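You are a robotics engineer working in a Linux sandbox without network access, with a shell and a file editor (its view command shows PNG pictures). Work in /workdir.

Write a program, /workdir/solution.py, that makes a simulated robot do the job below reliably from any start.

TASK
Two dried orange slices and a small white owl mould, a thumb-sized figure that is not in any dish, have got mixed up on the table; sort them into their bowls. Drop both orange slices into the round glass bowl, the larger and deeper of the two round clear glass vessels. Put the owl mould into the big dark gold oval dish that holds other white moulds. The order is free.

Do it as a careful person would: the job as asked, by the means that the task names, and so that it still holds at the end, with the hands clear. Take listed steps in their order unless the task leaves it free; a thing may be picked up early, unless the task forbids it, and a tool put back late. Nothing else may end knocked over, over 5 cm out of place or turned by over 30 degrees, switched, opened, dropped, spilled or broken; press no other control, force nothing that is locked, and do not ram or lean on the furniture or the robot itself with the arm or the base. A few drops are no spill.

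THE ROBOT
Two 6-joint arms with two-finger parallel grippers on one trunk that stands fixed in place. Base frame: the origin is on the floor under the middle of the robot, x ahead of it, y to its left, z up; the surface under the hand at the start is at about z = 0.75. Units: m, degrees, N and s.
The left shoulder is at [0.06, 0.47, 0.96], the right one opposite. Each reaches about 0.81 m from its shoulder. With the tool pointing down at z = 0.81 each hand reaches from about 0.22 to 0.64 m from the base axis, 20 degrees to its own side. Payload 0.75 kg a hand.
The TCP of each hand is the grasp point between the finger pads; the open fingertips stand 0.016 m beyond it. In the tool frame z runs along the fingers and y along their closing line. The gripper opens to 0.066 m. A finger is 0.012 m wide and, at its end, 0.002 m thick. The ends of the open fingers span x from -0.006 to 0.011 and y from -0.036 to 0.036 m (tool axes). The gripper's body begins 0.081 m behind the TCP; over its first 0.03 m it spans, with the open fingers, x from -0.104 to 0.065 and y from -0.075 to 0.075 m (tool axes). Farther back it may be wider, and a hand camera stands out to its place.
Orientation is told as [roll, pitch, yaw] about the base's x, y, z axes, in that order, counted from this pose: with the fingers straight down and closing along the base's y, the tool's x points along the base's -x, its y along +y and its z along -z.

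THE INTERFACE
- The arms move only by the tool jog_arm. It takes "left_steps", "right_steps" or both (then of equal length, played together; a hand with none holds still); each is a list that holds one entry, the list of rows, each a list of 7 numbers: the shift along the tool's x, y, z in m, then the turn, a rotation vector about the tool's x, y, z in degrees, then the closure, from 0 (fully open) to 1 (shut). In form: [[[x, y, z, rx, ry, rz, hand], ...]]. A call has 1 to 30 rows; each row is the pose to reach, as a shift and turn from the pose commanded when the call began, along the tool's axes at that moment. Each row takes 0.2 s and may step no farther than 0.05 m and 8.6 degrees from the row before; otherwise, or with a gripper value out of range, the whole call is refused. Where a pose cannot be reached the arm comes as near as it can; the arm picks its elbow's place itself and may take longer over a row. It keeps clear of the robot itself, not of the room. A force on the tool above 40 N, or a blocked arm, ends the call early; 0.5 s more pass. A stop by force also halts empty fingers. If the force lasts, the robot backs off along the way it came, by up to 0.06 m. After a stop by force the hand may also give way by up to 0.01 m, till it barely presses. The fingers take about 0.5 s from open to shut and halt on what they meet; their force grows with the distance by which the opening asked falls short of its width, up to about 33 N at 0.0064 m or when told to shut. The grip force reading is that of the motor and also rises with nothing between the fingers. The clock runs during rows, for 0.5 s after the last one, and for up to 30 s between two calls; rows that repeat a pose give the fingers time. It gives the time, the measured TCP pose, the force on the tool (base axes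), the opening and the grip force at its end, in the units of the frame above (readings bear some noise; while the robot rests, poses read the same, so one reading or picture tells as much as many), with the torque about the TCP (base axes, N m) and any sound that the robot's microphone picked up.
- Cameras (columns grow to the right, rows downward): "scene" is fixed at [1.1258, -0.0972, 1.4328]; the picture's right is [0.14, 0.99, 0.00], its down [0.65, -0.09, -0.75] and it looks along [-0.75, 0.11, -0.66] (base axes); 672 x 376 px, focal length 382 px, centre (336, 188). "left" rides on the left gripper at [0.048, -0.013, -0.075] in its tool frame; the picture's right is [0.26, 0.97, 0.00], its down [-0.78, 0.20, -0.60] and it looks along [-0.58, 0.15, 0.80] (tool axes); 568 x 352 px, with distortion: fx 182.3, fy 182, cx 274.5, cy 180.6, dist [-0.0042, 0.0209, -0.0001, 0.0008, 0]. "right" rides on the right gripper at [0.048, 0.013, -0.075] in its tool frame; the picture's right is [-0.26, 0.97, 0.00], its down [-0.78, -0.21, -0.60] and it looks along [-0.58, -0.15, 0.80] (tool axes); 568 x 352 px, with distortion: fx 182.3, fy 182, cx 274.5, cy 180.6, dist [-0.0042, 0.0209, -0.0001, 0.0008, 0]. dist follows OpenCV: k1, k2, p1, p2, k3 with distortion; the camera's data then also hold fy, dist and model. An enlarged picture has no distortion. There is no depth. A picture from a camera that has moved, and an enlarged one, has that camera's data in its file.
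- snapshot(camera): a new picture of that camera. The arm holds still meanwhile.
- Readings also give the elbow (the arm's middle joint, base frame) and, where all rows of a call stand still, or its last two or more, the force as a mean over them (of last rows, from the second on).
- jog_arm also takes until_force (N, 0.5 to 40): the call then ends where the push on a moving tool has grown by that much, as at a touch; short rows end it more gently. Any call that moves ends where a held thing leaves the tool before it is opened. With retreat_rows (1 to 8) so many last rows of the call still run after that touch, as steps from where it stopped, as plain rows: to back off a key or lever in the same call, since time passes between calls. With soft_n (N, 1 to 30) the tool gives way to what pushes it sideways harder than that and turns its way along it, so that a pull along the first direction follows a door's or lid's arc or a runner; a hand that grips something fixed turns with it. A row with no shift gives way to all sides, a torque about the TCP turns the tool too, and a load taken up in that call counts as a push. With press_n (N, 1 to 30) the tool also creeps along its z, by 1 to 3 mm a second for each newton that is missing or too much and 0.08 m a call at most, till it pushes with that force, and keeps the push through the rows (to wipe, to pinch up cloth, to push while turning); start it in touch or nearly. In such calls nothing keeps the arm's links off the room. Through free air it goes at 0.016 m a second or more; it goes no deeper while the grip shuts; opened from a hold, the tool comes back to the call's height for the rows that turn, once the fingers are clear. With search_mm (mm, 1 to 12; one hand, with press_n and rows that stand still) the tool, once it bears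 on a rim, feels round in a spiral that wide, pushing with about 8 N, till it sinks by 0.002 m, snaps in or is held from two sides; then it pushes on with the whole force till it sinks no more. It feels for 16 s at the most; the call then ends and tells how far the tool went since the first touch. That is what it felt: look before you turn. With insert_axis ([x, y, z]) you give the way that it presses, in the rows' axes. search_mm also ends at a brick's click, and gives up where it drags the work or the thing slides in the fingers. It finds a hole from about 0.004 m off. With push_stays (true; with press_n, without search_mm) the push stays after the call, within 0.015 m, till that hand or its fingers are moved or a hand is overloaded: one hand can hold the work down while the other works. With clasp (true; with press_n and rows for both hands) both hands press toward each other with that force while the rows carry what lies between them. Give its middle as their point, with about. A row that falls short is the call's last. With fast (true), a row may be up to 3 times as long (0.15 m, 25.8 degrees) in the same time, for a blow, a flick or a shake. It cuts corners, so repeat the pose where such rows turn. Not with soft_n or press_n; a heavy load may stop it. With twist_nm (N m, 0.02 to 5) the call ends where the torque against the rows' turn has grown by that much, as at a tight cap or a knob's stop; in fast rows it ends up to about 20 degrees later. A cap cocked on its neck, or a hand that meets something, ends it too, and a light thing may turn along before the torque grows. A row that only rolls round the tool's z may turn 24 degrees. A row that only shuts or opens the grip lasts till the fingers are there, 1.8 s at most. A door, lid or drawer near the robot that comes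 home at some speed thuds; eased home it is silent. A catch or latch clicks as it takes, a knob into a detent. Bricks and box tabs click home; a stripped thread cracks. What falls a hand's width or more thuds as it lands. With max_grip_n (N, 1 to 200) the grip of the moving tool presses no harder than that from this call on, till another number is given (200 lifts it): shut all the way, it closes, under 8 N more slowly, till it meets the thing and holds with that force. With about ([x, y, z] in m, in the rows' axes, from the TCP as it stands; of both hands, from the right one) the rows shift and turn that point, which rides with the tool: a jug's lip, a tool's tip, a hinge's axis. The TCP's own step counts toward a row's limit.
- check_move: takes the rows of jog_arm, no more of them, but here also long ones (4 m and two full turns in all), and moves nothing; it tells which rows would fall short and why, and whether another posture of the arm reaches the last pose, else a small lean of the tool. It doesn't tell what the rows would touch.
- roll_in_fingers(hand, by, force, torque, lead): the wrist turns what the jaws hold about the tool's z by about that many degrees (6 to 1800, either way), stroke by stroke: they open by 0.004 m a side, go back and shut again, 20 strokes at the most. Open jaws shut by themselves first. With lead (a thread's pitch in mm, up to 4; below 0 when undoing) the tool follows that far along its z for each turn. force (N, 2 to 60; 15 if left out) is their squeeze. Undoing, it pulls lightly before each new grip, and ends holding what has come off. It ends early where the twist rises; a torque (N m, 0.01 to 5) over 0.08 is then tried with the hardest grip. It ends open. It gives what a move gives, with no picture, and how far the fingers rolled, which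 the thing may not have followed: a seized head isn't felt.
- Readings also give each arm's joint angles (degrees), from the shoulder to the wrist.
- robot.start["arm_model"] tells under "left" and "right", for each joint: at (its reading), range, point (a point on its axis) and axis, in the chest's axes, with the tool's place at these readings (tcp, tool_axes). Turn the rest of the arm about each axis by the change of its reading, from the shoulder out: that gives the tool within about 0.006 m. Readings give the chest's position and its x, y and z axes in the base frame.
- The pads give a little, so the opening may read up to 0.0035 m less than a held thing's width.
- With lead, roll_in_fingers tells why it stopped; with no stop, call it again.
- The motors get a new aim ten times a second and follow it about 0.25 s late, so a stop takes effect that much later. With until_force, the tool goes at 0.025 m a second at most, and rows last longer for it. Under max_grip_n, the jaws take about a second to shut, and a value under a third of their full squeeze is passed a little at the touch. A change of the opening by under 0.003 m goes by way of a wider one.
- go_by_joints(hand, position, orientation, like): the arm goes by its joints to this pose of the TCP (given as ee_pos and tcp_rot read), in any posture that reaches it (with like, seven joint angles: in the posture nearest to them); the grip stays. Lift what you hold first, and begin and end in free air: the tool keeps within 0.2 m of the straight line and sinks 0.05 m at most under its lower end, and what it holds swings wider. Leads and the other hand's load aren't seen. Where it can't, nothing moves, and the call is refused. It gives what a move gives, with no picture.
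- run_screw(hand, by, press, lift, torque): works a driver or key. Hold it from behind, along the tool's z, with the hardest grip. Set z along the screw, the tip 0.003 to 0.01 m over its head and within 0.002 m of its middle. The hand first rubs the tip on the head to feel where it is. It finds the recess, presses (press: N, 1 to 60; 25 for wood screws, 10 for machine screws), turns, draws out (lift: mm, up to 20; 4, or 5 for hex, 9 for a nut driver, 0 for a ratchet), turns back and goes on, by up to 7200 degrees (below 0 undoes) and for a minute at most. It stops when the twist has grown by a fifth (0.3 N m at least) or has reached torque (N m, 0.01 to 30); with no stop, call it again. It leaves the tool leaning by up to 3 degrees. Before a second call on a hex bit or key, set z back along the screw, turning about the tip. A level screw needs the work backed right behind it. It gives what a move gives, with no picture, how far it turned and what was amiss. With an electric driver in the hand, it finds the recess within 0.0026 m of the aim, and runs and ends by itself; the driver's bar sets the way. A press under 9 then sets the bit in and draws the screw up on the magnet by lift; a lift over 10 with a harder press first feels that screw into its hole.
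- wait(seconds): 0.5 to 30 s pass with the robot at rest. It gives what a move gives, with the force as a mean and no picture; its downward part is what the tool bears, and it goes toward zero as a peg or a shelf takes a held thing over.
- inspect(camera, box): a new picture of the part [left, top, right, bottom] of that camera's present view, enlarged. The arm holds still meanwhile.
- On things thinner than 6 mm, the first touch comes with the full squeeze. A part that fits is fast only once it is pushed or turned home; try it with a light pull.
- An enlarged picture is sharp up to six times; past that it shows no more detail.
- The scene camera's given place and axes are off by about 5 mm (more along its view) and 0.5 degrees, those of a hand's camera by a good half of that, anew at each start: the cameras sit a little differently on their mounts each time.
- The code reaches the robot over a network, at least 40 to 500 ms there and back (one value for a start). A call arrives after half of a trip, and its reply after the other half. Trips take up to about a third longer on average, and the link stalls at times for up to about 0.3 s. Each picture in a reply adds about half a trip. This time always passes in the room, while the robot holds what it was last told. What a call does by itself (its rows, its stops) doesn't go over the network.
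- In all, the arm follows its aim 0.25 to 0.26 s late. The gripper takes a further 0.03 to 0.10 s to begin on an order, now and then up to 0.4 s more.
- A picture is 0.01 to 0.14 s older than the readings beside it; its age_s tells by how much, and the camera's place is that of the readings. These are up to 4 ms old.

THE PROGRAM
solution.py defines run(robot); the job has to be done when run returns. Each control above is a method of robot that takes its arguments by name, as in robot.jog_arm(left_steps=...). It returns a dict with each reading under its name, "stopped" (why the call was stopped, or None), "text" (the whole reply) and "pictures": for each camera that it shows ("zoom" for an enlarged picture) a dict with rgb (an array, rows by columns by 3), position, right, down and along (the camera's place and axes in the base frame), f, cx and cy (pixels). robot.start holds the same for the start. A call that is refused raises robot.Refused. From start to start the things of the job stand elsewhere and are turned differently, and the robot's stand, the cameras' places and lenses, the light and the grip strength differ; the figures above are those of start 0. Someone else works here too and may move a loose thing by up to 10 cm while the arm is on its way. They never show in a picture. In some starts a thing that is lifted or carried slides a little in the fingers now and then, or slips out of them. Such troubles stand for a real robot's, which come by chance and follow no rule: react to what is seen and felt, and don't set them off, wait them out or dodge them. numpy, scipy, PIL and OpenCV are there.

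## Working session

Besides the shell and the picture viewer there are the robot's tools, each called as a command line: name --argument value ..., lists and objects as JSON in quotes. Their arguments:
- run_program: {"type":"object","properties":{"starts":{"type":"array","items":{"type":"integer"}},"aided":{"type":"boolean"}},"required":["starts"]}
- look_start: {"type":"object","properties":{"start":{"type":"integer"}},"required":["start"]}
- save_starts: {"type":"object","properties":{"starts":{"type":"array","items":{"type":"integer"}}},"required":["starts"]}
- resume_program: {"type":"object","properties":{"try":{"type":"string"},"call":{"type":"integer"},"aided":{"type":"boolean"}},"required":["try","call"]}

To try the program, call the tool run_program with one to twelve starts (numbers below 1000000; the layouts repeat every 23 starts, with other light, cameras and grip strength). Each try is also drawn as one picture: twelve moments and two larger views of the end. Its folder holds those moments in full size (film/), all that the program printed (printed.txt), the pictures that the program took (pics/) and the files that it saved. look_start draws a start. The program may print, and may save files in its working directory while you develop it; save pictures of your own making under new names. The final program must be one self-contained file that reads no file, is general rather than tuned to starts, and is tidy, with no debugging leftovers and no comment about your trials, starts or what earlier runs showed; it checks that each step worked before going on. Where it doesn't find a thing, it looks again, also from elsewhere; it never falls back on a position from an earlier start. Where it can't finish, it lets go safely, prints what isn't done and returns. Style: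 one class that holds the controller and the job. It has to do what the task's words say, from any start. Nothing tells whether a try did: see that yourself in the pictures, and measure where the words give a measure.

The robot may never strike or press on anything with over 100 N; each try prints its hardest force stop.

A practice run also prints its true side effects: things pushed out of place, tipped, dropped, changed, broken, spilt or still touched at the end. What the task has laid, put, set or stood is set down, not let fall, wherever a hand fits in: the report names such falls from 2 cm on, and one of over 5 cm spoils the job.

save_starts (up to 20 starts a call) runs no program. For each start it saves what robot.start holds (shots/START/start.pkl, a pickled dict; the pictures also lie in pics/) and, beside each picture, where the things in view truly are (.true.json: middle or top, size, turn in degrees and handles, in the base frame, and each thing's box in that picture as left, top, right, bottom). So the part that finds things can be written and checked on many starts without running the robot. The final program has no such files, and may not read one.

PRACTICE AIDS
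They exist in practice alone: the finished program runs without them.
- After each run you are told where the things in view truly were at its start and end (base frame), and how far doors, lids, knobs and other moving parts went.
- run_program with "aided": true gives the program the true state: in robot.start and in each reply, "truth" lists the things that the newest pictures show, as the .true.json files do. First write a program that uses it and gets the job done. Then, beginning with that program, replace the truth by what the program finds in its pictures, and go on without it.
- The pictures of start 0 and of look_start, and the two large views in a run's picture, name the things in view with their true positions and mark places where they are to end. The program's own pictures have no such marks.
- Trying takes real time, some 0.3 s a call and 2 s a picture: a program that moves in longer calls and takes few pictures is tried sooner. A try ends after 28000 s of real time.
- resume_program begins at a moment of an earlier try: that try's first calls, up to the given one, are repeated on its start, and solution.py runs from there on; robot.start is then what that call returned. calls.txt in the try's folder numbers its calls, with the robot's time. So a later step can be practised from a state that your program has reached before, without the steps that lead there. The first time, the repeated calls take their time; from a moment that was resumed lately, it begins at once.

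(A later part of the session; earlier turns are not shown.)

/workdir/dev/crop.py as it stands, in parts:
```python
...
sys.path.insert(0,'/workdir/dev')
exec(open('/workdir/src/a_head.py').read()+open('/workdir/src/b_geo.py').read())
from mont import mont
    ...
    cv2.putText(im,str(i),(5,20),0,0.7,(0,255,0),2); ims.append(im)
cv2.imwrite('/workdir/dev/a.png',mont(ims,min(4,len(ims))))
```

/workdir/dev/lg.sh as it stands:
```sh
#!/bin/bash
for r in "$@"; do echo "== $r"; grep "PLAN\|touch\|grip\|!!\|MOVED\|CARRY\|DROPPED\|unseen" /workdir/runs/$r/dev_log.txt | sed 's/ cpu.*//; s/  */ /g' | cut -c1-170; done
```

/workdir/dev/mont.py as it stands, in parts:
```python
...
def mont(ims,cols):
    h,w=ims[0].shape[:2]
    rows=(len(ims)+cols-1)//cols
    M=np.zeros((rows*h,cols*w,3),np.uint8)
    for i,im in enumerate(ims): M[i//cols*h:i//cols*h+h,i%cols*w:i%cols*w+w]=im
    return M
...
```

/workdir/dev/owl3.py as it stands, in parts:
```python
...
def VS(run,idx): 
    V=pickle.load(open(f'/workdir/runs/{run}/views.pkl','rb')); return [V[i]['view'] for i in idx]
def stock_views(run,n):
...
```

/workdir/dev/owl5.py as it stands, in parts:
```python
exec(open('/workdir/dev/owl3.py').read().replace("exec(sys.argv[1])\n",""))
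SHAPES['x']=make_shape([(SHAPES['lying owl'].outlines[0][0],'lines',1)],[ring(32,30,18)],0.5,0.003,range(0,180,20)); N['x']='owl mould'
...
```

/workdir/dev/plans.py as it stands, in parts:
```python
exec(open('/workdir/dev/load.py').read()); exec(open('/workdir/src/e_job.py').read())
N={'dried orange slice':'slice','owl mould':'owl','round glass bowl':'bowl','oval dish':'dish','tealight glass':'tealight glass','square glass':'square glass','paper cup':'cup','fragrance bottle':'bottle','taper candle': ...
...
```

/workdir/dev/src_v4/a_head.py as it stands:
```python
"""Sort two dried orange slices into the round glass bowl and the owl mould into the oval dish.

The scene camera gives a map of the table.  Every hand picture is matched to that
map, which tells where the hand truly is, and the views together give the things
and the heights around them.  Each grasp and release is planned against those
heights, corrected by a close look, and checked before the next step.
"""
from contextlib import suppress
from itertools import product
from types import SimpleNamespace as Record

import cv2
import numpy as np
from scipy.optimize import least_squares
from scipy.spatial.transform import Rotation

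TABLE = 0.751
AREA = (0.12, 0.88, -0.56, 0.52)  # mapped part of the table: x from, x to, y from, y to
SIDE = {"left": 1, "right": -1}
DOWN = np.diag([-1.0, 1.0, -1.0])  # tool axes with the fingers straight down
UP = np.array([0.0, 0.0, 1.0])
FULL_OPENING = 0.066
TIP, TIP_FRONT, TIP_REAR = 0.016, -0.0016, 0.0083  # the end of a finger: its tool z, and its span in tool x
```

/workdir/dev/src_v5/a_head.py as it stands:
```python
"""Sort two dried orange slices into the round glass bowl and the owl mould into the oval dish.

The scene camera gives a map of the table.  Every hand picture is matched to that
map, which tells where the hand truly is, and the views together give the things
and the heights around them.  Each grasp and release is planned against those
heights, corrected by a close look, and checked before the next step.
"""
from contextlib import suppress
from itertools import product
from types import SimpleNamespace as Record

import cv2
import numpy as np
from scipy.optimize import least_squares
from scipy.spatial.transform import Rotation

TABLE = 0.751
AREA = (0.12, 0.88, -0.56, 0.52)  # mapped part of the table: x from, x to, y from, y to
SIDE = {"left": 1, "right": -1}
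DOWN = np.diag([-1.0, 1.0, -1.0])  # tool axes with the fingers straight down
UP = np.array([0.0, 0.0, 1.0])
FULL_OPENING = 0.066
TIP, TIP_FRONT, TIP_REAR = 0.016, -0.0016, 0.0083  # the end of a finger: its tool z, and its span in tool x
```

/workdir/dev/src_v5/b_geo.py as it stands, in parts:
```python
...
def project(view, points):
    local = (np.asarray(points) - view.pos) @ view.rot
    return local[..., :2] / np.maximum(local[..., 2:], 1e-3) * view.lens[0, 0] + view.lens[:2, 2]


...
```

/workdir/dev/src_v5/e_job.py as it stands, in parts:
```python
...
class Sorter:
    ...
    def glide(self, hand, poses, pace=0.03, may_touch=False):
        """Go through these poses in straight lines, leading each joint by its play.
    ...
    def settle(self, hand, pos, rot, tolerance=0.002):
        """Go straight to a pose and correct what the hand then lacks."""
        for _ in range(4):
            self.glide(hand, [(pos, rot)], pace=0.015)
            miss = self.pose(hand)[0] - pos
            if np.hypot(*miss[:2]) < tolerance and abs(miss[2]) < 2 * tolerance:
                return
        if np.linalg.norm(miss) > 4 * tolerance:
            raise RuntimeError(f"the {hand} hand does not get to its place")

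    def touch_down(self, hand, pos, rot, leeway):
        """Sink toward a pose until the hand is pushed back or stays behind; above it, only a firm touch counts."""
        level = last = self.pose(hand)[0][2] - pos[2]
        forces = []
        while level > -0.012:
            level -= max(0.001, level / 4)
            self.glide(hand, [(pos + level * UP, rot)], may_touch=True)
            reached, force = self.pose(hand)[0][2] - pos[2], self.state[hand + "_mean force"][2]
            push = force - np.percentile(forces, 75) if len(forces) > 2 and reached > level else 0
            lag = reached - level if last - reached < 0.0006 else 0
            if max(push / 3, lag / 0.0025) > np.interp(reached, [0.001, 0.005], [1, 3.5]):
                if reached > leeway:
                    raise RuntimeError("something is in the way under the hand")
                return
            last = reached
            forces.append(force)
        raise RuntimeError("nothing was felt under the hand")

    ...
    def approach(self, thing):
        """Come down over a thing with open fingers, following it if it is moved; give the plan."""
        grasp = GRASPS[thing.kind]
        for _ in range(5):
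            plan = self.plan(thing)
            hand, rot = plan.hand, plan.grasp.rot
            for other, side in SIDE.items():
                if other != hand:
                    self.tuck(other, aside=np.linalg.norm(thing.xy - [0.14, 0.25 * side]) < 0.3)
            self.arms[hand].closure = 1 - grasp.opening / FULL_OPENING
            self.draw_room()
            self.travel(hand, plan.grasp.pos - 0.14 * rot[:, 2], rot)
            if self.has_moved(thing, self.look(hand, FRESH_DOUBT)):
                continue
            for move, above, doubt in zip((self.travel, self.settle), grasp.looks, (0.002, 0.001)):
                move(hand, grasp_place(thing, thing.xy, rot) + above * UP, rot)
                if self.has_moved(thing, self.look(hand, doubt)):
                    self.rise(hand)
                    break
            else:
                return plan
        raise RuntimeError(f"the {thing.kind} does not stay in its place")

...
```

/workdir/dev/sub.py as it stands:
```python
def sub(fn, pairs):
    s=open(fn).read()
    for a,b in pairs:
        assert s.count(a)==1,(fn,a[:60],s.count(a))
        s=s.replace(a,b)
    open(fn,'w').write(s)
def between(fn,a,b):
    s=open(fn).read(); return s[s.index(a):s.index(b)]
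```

```bash
cd /workdir; for s in 53 57; do echo == $s; grep -B16 -m1 "!!" runs/024_start$s/dev_log.txt | sed 's/ cpu.*//; s/  */ /g' | cut -c1-170; grep -A14 -m1 "!!" runs/024_start$s/dev_log.txt | sed 's/ cpu.*//; s/  */ /g' | cut -c1-170 | tail -13; done; grep DROPPED runs/024_start5[04]/dev_log.txt | cut -c1-150; ls runs/024_start50/pics | tail -14 | head -5
```

```text
== 53
[ 36 83.2] spot standing_owl(398,167 y0 s1.55) standing_owl(398,167 y0 s1.25)
[ 37 85.2] settle [398.9 165.7 826.6] miss[-0.3 1.3 -1. ] rot[0.1 0.4 0.1] F[-6.3 4.4 4.4] w52.0
[ 38 85.2] view 10 left n 127 err [ 0.2 -1.2 1.6] [-1. 0.1 1.5]
[ 38 85.2] spot standing_owl(398,166 y0 s1.55) standing_owl(398,166 y0 s1.22)
[ 40 88.9] settle [398.9 165.2 800.6] miss[ 0.5 -0.2 -0.3] rot[ 0.2 -0.3 -0.2] F[ 4.8 -3.2 4.7] w52.0
[ 41 90.6] settle [398.9 165.2 778.6] miss[-0.1 -0.5 -1.3] rot[ 0.3 0. -0.1] F[-2.3 3. 5.7] w52.0
[ 42 93.5] grip 0.015 w28.7 f11.7
[ 42 93.5] hold w28.7 f11.7
[ 43 95.5] hold w28.7 f12.1
[ 43 95.5] CARRY [400. 164. 817.] [498. 294. 817.] [525. 282. 817.] [525. 282. 840.] [646. 226. 840.] [646. 226. 834.]
[ 44 101.6] hold w28.7 f12.4
[ 44 101.6] travel left [646.3 226.3 833.6] miss[-4.2 0.9 -7.5] rot[0.1 0.5 0. ] F[-23.1 9.8 1.4] w28.7
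[ 48 101.6] spot dish(666,183 y82 s1.63) dish(666,183 y83 s1.21) dish(692,174 y56 s0.62) dish(615,177 y151 s0.55)
[ 50 105.8] settle [646.3 226.3 815. ] miss[ 0.4 -0.4 -2.6] rot[ 0.1 0.3 -0. ] F[ 1.2 -0.8 -4.1] w28.7
[ 50 105.8] hold w28.7 f13.1
[ 51 107.2] sink miss[ 6.1 -2.8 9.7] rot[-0.6 -1.4 -0. ] F[ 4.5 -2.2 4.1] w28.7
[ 51 107.2] !! touch_down RuntimeError('something is in the way under the hand') [0.0287, 0.0661]
[ 53 114.7] hold w28.7 f13.0
[ 53 114.7] travel left [398.5 163.9 827. ] miss[ 3.8 -2.7 3.6] rot[-0.5 -0.6 0.2] F[-8.1 8.6 3.4] w28.7
[ 54 114.7] view 12 left n 184 err [ 0.5 -1.1 1.9] [-1.1 0.3 1.4]
[ 56 118.1] settle [398.5 163.9 815. ] miss[ 1.3 -2.4 1.8] rot[-0.4 -0.2 0.1] F[ 3.1 -2.5 4.8] w28.7
[ 56 118.1] hold w28.7 f13.0
[ 57 119.5] sink miss[-1. 1.9 -1. ] rot[0.7 0.3 0.2] F[ 3.1 -2.4 6. ] w28.7
[ 58 120.8] sink miss[-1.6 0.7 -0.5] rot[0.2 0.5 0.3] F[ 3.5 -3.4 5.7] w28.7
[ 59 122.1] sink miss[-1.7 0.8 0.2] rot[0.3 0.5 0.3] F[ 3. -2.3 5.9] w28.7
[ 60 123.4] sink miss[-1.8 0. 0.4] rot[-0. 0.6 0.7] F[ 3.6 -3.2 5.6] w28.7
[ 61 124.8] sink miss[-2. 0.4 0.6] rot[0. 0.7 0.7] F[ 0.9 -0.6 5.6] w28.7
[ 62 126.1] sink miss[-2. 0.5 0.8] rot[0. 0.7 0.7] F[ 0.8 -1.1 5.8] w28.7
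[ 63 127.4] sink miss[-2.2 0.4 1.3] rot[0. 0.7 0.7] F[ 1.1 -0.9 5.6] w28.7
[ 64 128.7] sink miss[-1.9 0.4 1.3] rot[0. 0.7 0.7] F[ 1.1 -1.8 5.6] w28.7
== 57
[113 189.7] grip 0.045899999999999996 w45.3 f0.0
[115 192.1] view 20 right n 102 err [ 0.6 2.4 -0.5] [ 0.9 -1.3 1. ]
[115 192.1] DROPPED small_slice(330,-202 y0 s1.46)
[116 196.0] travel right [ 140. -250. 1060.] miss[ 1.2 -1.3 4.7] rot[ 0.5 -0.2 -0. ] F[ 1.8 0.9 -9.7] w45.3
[126 196.8] STOCK {'owl': 0, 'slice': 1} large_slice(321,58 y0 s1.65) | candle(615,-105 y0 s1.55) dish(622,130 y72 s1.58) bowl(325,-205 y0 s1.69) cup(444,87 y0 s1.39) bot
[126 196.8] PLAN large_slice(321,58 y0 s1.65) right pos[321.9 59. 768.4] lean12 gap22 cost1.0 head18 -> pos[ 327.4 -202.6 843. ] lean0 gap22 cost0.3 head45
[127 207.2] travel left [ 270. 520. 1080.] miss[ 1.5 -0.2 2.9] rot[ 0.1 -0.7 -0.3] F[-9.2 -3. -8.5] w42.9
[129 212.4] travel right [294.3 49.8 905.3] miss[-0.3 -1.4 -0.7] rot[-0.1 0.4 -0.1] F[-10.7 -26.1 -3.9] w50.4
[130 212.4] view 22 right n 108 err [-2.8 3.4 2. ] [ 1.6 -0.8 1. ]
[130 212.4] spot large_slice(321,58 y0 s1.65) large_slice(321,58 y0 s1.61)
[131 215.4] travel right [322.4 59. 813.4] miss[ 0.9 2.6 -1.5] rot[-0.2 -0.4 0.5] F[-11.8 -25.5 2.5] w50.4
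[132 215.4] view 23 right n 134 err [-2.8 4.3 2. ] [ 1.5 -0.7 1.1]
[132 215.4] spot large_slice(321,58 y0 s1.65) large_slice(321,58 y0 s1.62)
[134 218.7] settle [321.9 59. 784.4] miss[-0.2 -1.5 -0.6] rot[-0.1 0.3 -0.4] F[1.2 3.3 2.5] w50.4
[135 218.7] view 24 right n 69 err [-2.8 4.4 2.1] [ 1.5 -0.7 1.1]
[135 218.7] spot large_slice(321,58 y0 s1.65) large_slice(321,58 y0 s1.63)
[139 223.9] !! settle RuntimeError('the right hand does not get to its place') [0.0429, 0.0504]
[144 238.1] travel right [ 140. -250. 1060.] miss[-1.1 -1.8 8.9] rot[ 2.2 -0.7 0.6] F[ 5.2 10. 3.8] w50.4
[154 239.0] SURVEY
[155 246.3] travel left [ 461.6 193.5 1050. ] miss[1.4 0.7 1.1] rot[0.1 0. 0.1] F[-17.7 12.4 -10.2] w42.9
[157 249.8] travel left [ 295.1 16.2 1050. ] miss[-1.1 0.3 0.5] rot[ 0.2 -0. 0.1] F[ -9.4 21.9 -10.4] w42.9
[159 253.0] travel left [ 276.5 195.9 1050. ] miss[ 0.3 -1.1 0.2] rot[-0.5 -0.3 -0.1] F[ 8.8 -13.3 5. ] w42.9
[161 257.0] travel left [ 140. 250. 1060.] miss[0.5 0.7 3.6] rot[-0.6 -0.2 -0. ] F[ 4.9 -11.7 5.4] w42.9
[163 261.9] travel right [ 461.6 -193.5 1050. ] miss[ 1.3 -1.3 0.1] rot[-0.1 -0.1 -0.3] F[-19.7 -13. -11.1] w50.4
[165 265.5] travel right [ 295.1 -16.2 1050. ] miss[-1.5 0.6 -0.1] rot[-0.2 0.3 -0.2] F[ -8.3 -18.4 -7.9] w50.4
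[167 268.7] travel right [ 276.5 -195.9 1050. ] miss[0.2 1.1 1.4] rot[ 0.4 -0.1 0.2] F[ 9.4 13.7 5.8] w50.4
[169 272.7] travel right [ 140. -250. 1060.] miss[ 0.2 -0.4 1.6] rot[ 0.8 -0.4 -0.1] F[ 6. 11.8 4.8] w50.4
[170 273.5] view 26 left n 83 err [-2.3 0.4 -2.6] [-1. 0.5 -0.1]
[170 273.5] view 27 left n 114 err [2.3 1.3 0.4] [-0.2 1.6 0.2]
[170 273.5] view 28 left n 201 err [ 1.5 1.8 -1.1] [-0.7 1.6 0.3]
runs/024_start50/dev_log.txt:[110  210.4]   DROPPED small_slice(276,-229 y0 s1.33)
runs/024_start50/dev_log.txt:[151  280.8]   DROPPED large_slice(280,-222 y0 s1.36)
runs/024_start54/dev_log.txt:[104  217.2]   DROPPED small_slice(413,-152 y0 s1.46)
runs/024_start54/dev_log.txt:[183  363.0]   DROPPED large_slice(407,-159 y0 s1.46)
185_zoom.json
185_zoom.png
186_zoom.json
186_zoom.png
187_zoom.json
```

```bash
cd /workdir && cat > dev/endbowl.py <<'EOF'
# the last hand view (after the second drop) and the last scene view of each run, around the bowl
import sys,pickle,cv2,numpy as np,re
sys.path.insert(0,'/workdir/dev')
exec(open('/workdir/src/a_head.py').read()+open('/workdir/src/b_geo.py').read())
from mont import mont
ims=[]
for run in sys.argv[1:]:
    V=pickle.load(open(f'/workdir/runs/{run}/views.pkl','rb')); t=open(f'/workdir/runs/{run}/dev_log.txt').read()
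    p=np.r_[np.array(re.findall(r'bowl\((-?\d+),(-?\d+)',t)[-1],float)/1000,0.76]
    for v in ([v for v in V if v['hand']!='scene'][-1]['view'],V[-1]['view']):
        c=project(v,p); r=0.05*v.lens[0,0]/((p-v.pos)@v.rot[:,2]); s=150/r
        im=cv2.warpAffine(v.rgb[:,:,::-1].copy(),np.array([[s,0,150-s*c[0]],[0,s,150-s*c[1]]]),(300,300),flags=cv2.INTER_CUBIC)
        cv2.putText(im,run[4:],(5,20),0,0.6,(0,255,0),2); ims.append(im)
cv2.imwrite('/workdir/dev/a.png',mont(ims,min(4,len(ims))))
EOF
python3 dev/endbowl.py 024_start50 024_start54
```

```text
(no output)
```

View /workdir/dev/a.png

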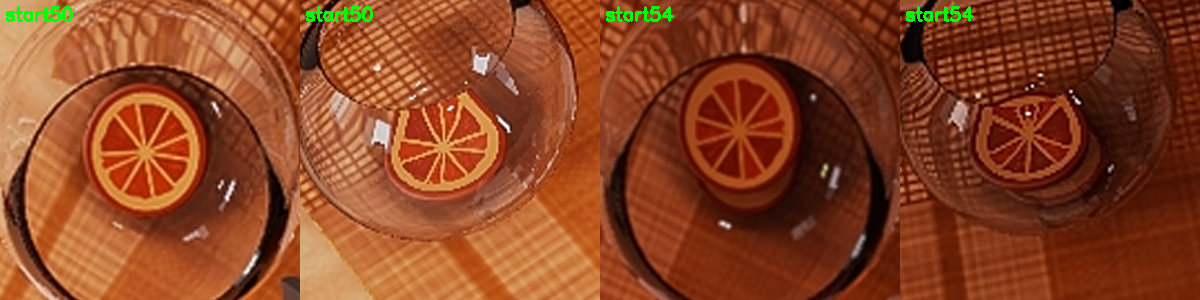

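```bash
cd /workdir && cat > /tmp/fix4.py <<'EOF'
exec(open('/workdir/dev/sub.py').read())
sub('/workdir/src/e_job.py', [
('''            lag = reached - level if last - reached < 0.0006 else 0''','''            lag = reached - level if forces and last - reached < 0.0006 else 0'''),
('''        for _ in range(4):
            self.glide(hand, [(pos, rot)], pace=0.015)''','''        for _ in range(5):
            self.glide(hand, [(pos, rot)], pace=0.015)'''),
('''np.linalg.norm(miss) > 4 * tolerance:''','''np.linalg.norm(miss) > tolerance + 0.006:'''),
])
EOF
python3 /tmp/fix4.py && dev/build.sh; grep -h "touch \[" runs/024*/dev_log.txt | sed 's/  */ /g' | awk -F'touch' '{print $2}' | cut -c1-110
```

```text
 [640.1 172.1 777.7] miss[ 0.6 -0.1 2.3] rot[-0. -0.1 -0. ] F[-1.1 0.8 5. ] w28.2
 [338.1 -46. 767. ] miss[ 0.6 -0.3 -1.1] rot[-0. -0. -0.1] F[-5.2 -8.2 7.1] w50.2
 [396.8 133.2 768.9] miss[-0.6 0.5 0.1] rot[ 0.1 0.2 -0.1] F[ -7.7 -14.7 6.5] w49.6
 [538.5 339.2 778.1] miss[-0.1 -0.8 -1.7] rot[-0.1 -0.1 0.2] F[ 4. -1.4 7.9] w28.9
 [459.3 -35.9 768.4] miss[2. 1.9 1. ] rot[ 0.2 -0.3 0.3] F[-14.6 -17.2 3. ] w50.1
 [459.3 -35.9 768.4] miss[-0.8 -2. 0.2] rot[-0.3 0.3 -0.4] F[-3. -3.2 4.4] w50.1
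 [383.4 -23. 767.8] miss[-1.3 0.7 -1. ] rot[ 0. 0.3 -0. ] F[-2.9 -3.4 6.9] w49.9
 [606.5 162.4 776.9] miss[1.2 0. 2.5] rot[-0.1 -0.2 0.3] F[-1.1 1.5 7.3] w29.0
 [247.1 -72.5 767. ] miss[ 1.3 1.1 -0.6] rot[ 0.3 -0.2 -0.2] F[ 0.4 -0.5 8.5] w50.2
 [ 247.9 -140.9 767. ] miss[-0. 0.7 -0.6] rot[-0. 0. -0.2] F[ 2.2 3.1 10.6] w49.9
 [640.3 214.3 776.6] miss[-0.5 0.6 -0.2] rot[-0. 0.2 -0.1] F[-12. 5.9 4.9] w29.0
 [379.9 -26.7 767. ] miss[ 1.1 0.9 -0.1] rot[ 0.1 -0.2 0. ] F[-1.4 -1.9 3.6] w50.3
 [333.2 25.1 767.8] miss[-0.4 -0.1 -0.6] rot[-0.1 0.2 0.2] F[-5. -8.4 5.6] w50.4
 [533.8 169.2 776. ] miss[-0.6 -0.4 0.2] rot[0.2 0.1 0. ] F[-7.6 4. 7.1] w29.3
 [ 227.8 -133.4 767.8] miss[ 0. 0.7 -0.1] rot[ 0.2 -0.1 -0. ] F[-3. -4.8 9.1] w50.1
 [295. 25.4 768.4] miss[-0.2 -0.6 -0.4] rot[-0.2 0.1 0.2] F[ -5.8 -13.9 7.5] w50.0
 [604.1 245.3 775.6] miss[-2.4 0.4 0.3] rot[ 0.2 0.3 -0.1] F[-26.5 9.9 5.3] w28.7
 [278.4 -64.7 767. ] miss[ 0.7 0.4 -0.8] rot[ 0.1 -0.1 -0.1] F[-2.5 -6.2 5.8] w49.8
 [318.9 87.2 768.8] miss[-0.8 1.2 -0.6] rot[ 0.5 -0.2 0.3] F[ -7. -15.7 4.9] w49.7
 [638.8 211.3 776.6] miss[0.1 1.1 0.4] rot[0.1 0.3 0.1] F[-20.3 10. 6.8] w28.9
 [322.1 72.3 768.4] miss[-0.9 1.1 -1. ] rot[0.3 0.2 0.3] F[-1.2 -2.8 6.4] w49.9
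 [305.8 -68.2 767. ] miss[ 0.5 1. -1.4] rot[ 0.2 -0.2 0.3] F[-3.2 -3.8 7.4] w50.3
 [398.5 163.9 777. ] miss[-1.8 0.3 0.3] rot[-0. 0.6 0.7] F[-4.2 4. 10.8] w28.7
 [646.3 226.3 777.2] miss[ 2.2 -1.5 3.1] rot[-0.3 -0.2 0. ] F[-10.6 5. 4.1] w28.7
 [306.8 201. 767. ] miss[-0.3 0. 0.1] rot[ 0.3 0.1 -0.2] F[-2.5 2.7 10.3] w49.4
 [319.8 72.6 767. ] miss[-0.1 -0.8 -0.4] rot[ 0.2 -0.1 -0.1] F[-3.5 4.3 7.8] w34.2
 [320.6 77.3 768.4] miss[ 0.7 0.3 -0.4] rot[ 0.3 -0.2 0.2] F[ -8.4 -18.3 8.5] w50.2
 [299.7 -42.4 767. ] miss[ 0.1 0.6 -0.3] rot[ 0.2 -0.1 -0.1] F[-11. -16.9 6. ] w50.3
 [692.5 227.7 778.7] miss[0.9 1. 0.7] rot[ 0.2 -0. 0.3] F[-7.9 2.9 4.9] w28.9
 [360.2 -42.8 767. ] miss[ 0.5 -0.9 -0.5] rot[-0.3 -0. 0.2] F[ -8.3 -13. 7.9] w49.8
 [462.2 185.2 768.4] miss[ 1. -0.2 0.2] rot[ 0.1 -0.1 0.2] F[-12.9 10.1 6.4] w50.2
 [433.4 -0.2 768.6] miss[ 0.6 -0.7 -0.8] rot[-0.1 -0.2 -0. ] F[-11.2 14.6 4.4] w33.8
 [431.6 1.4 768.4] miss[-0.2 0.9 -0.5] rot[ 0.3 -0.2 -0.1] F[-7.5 -9.8 5.6] w50.4
 [651.9 189.8 779.8] miss[ 1.3 0.4 -0.8] rot[ 0.1 -0.2 0. ] F[-1.4 0.8 6.3] w29.3
 [ 343. -205.7 767. ] miss[ 1.3 1.2 -0.2] rot[ 0.4 -0.3 -0.2] F[-7.7 -7.1 9.9] w50.1
 [401.2 70.9 768.9] miss[1.6 0.6 0.2] rot[ 0.3 -0.2 -0.1] F[ -6.3 -15.1 7.5] w50.3
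 [650.5 190. 777.6] miss[0.1 0.6 1. ] rot[0.3 0.1 0. ] F[-24.2 10.3 3.9] w28.8
 [334.2 29.1 767.8] miss[-0.1 -0.5 -0.8] rot[-0.2 0.2 -0.1] F[-5. -7.3 8.8] w49.9
 [ 339.3 -145.1 767. ] miss[ 0.7 -0.5 -0.3] rot[-0.1 -0. -0. ] F[-2.4 -3. 8.1] w50.0
 [596.8 167.8 778.6] miss[ 0.4 -0.5 1. ] rot[-0.1 -0.1 -0.1] F[ 4. -2.4 5.9] w28.7
 [272.4 -91.8 767. ] miss[ 0.2 -1.1 1.4] rot[0.1 0. 0.2] F[2.2 3.8 4.5] w49.9
 [321.9 59. 768.4] miss[1.4 0.5 0.2] rot[ 0.1 -0.1 0.1] F[-10.6 -26.5 7.3] w51.0
```

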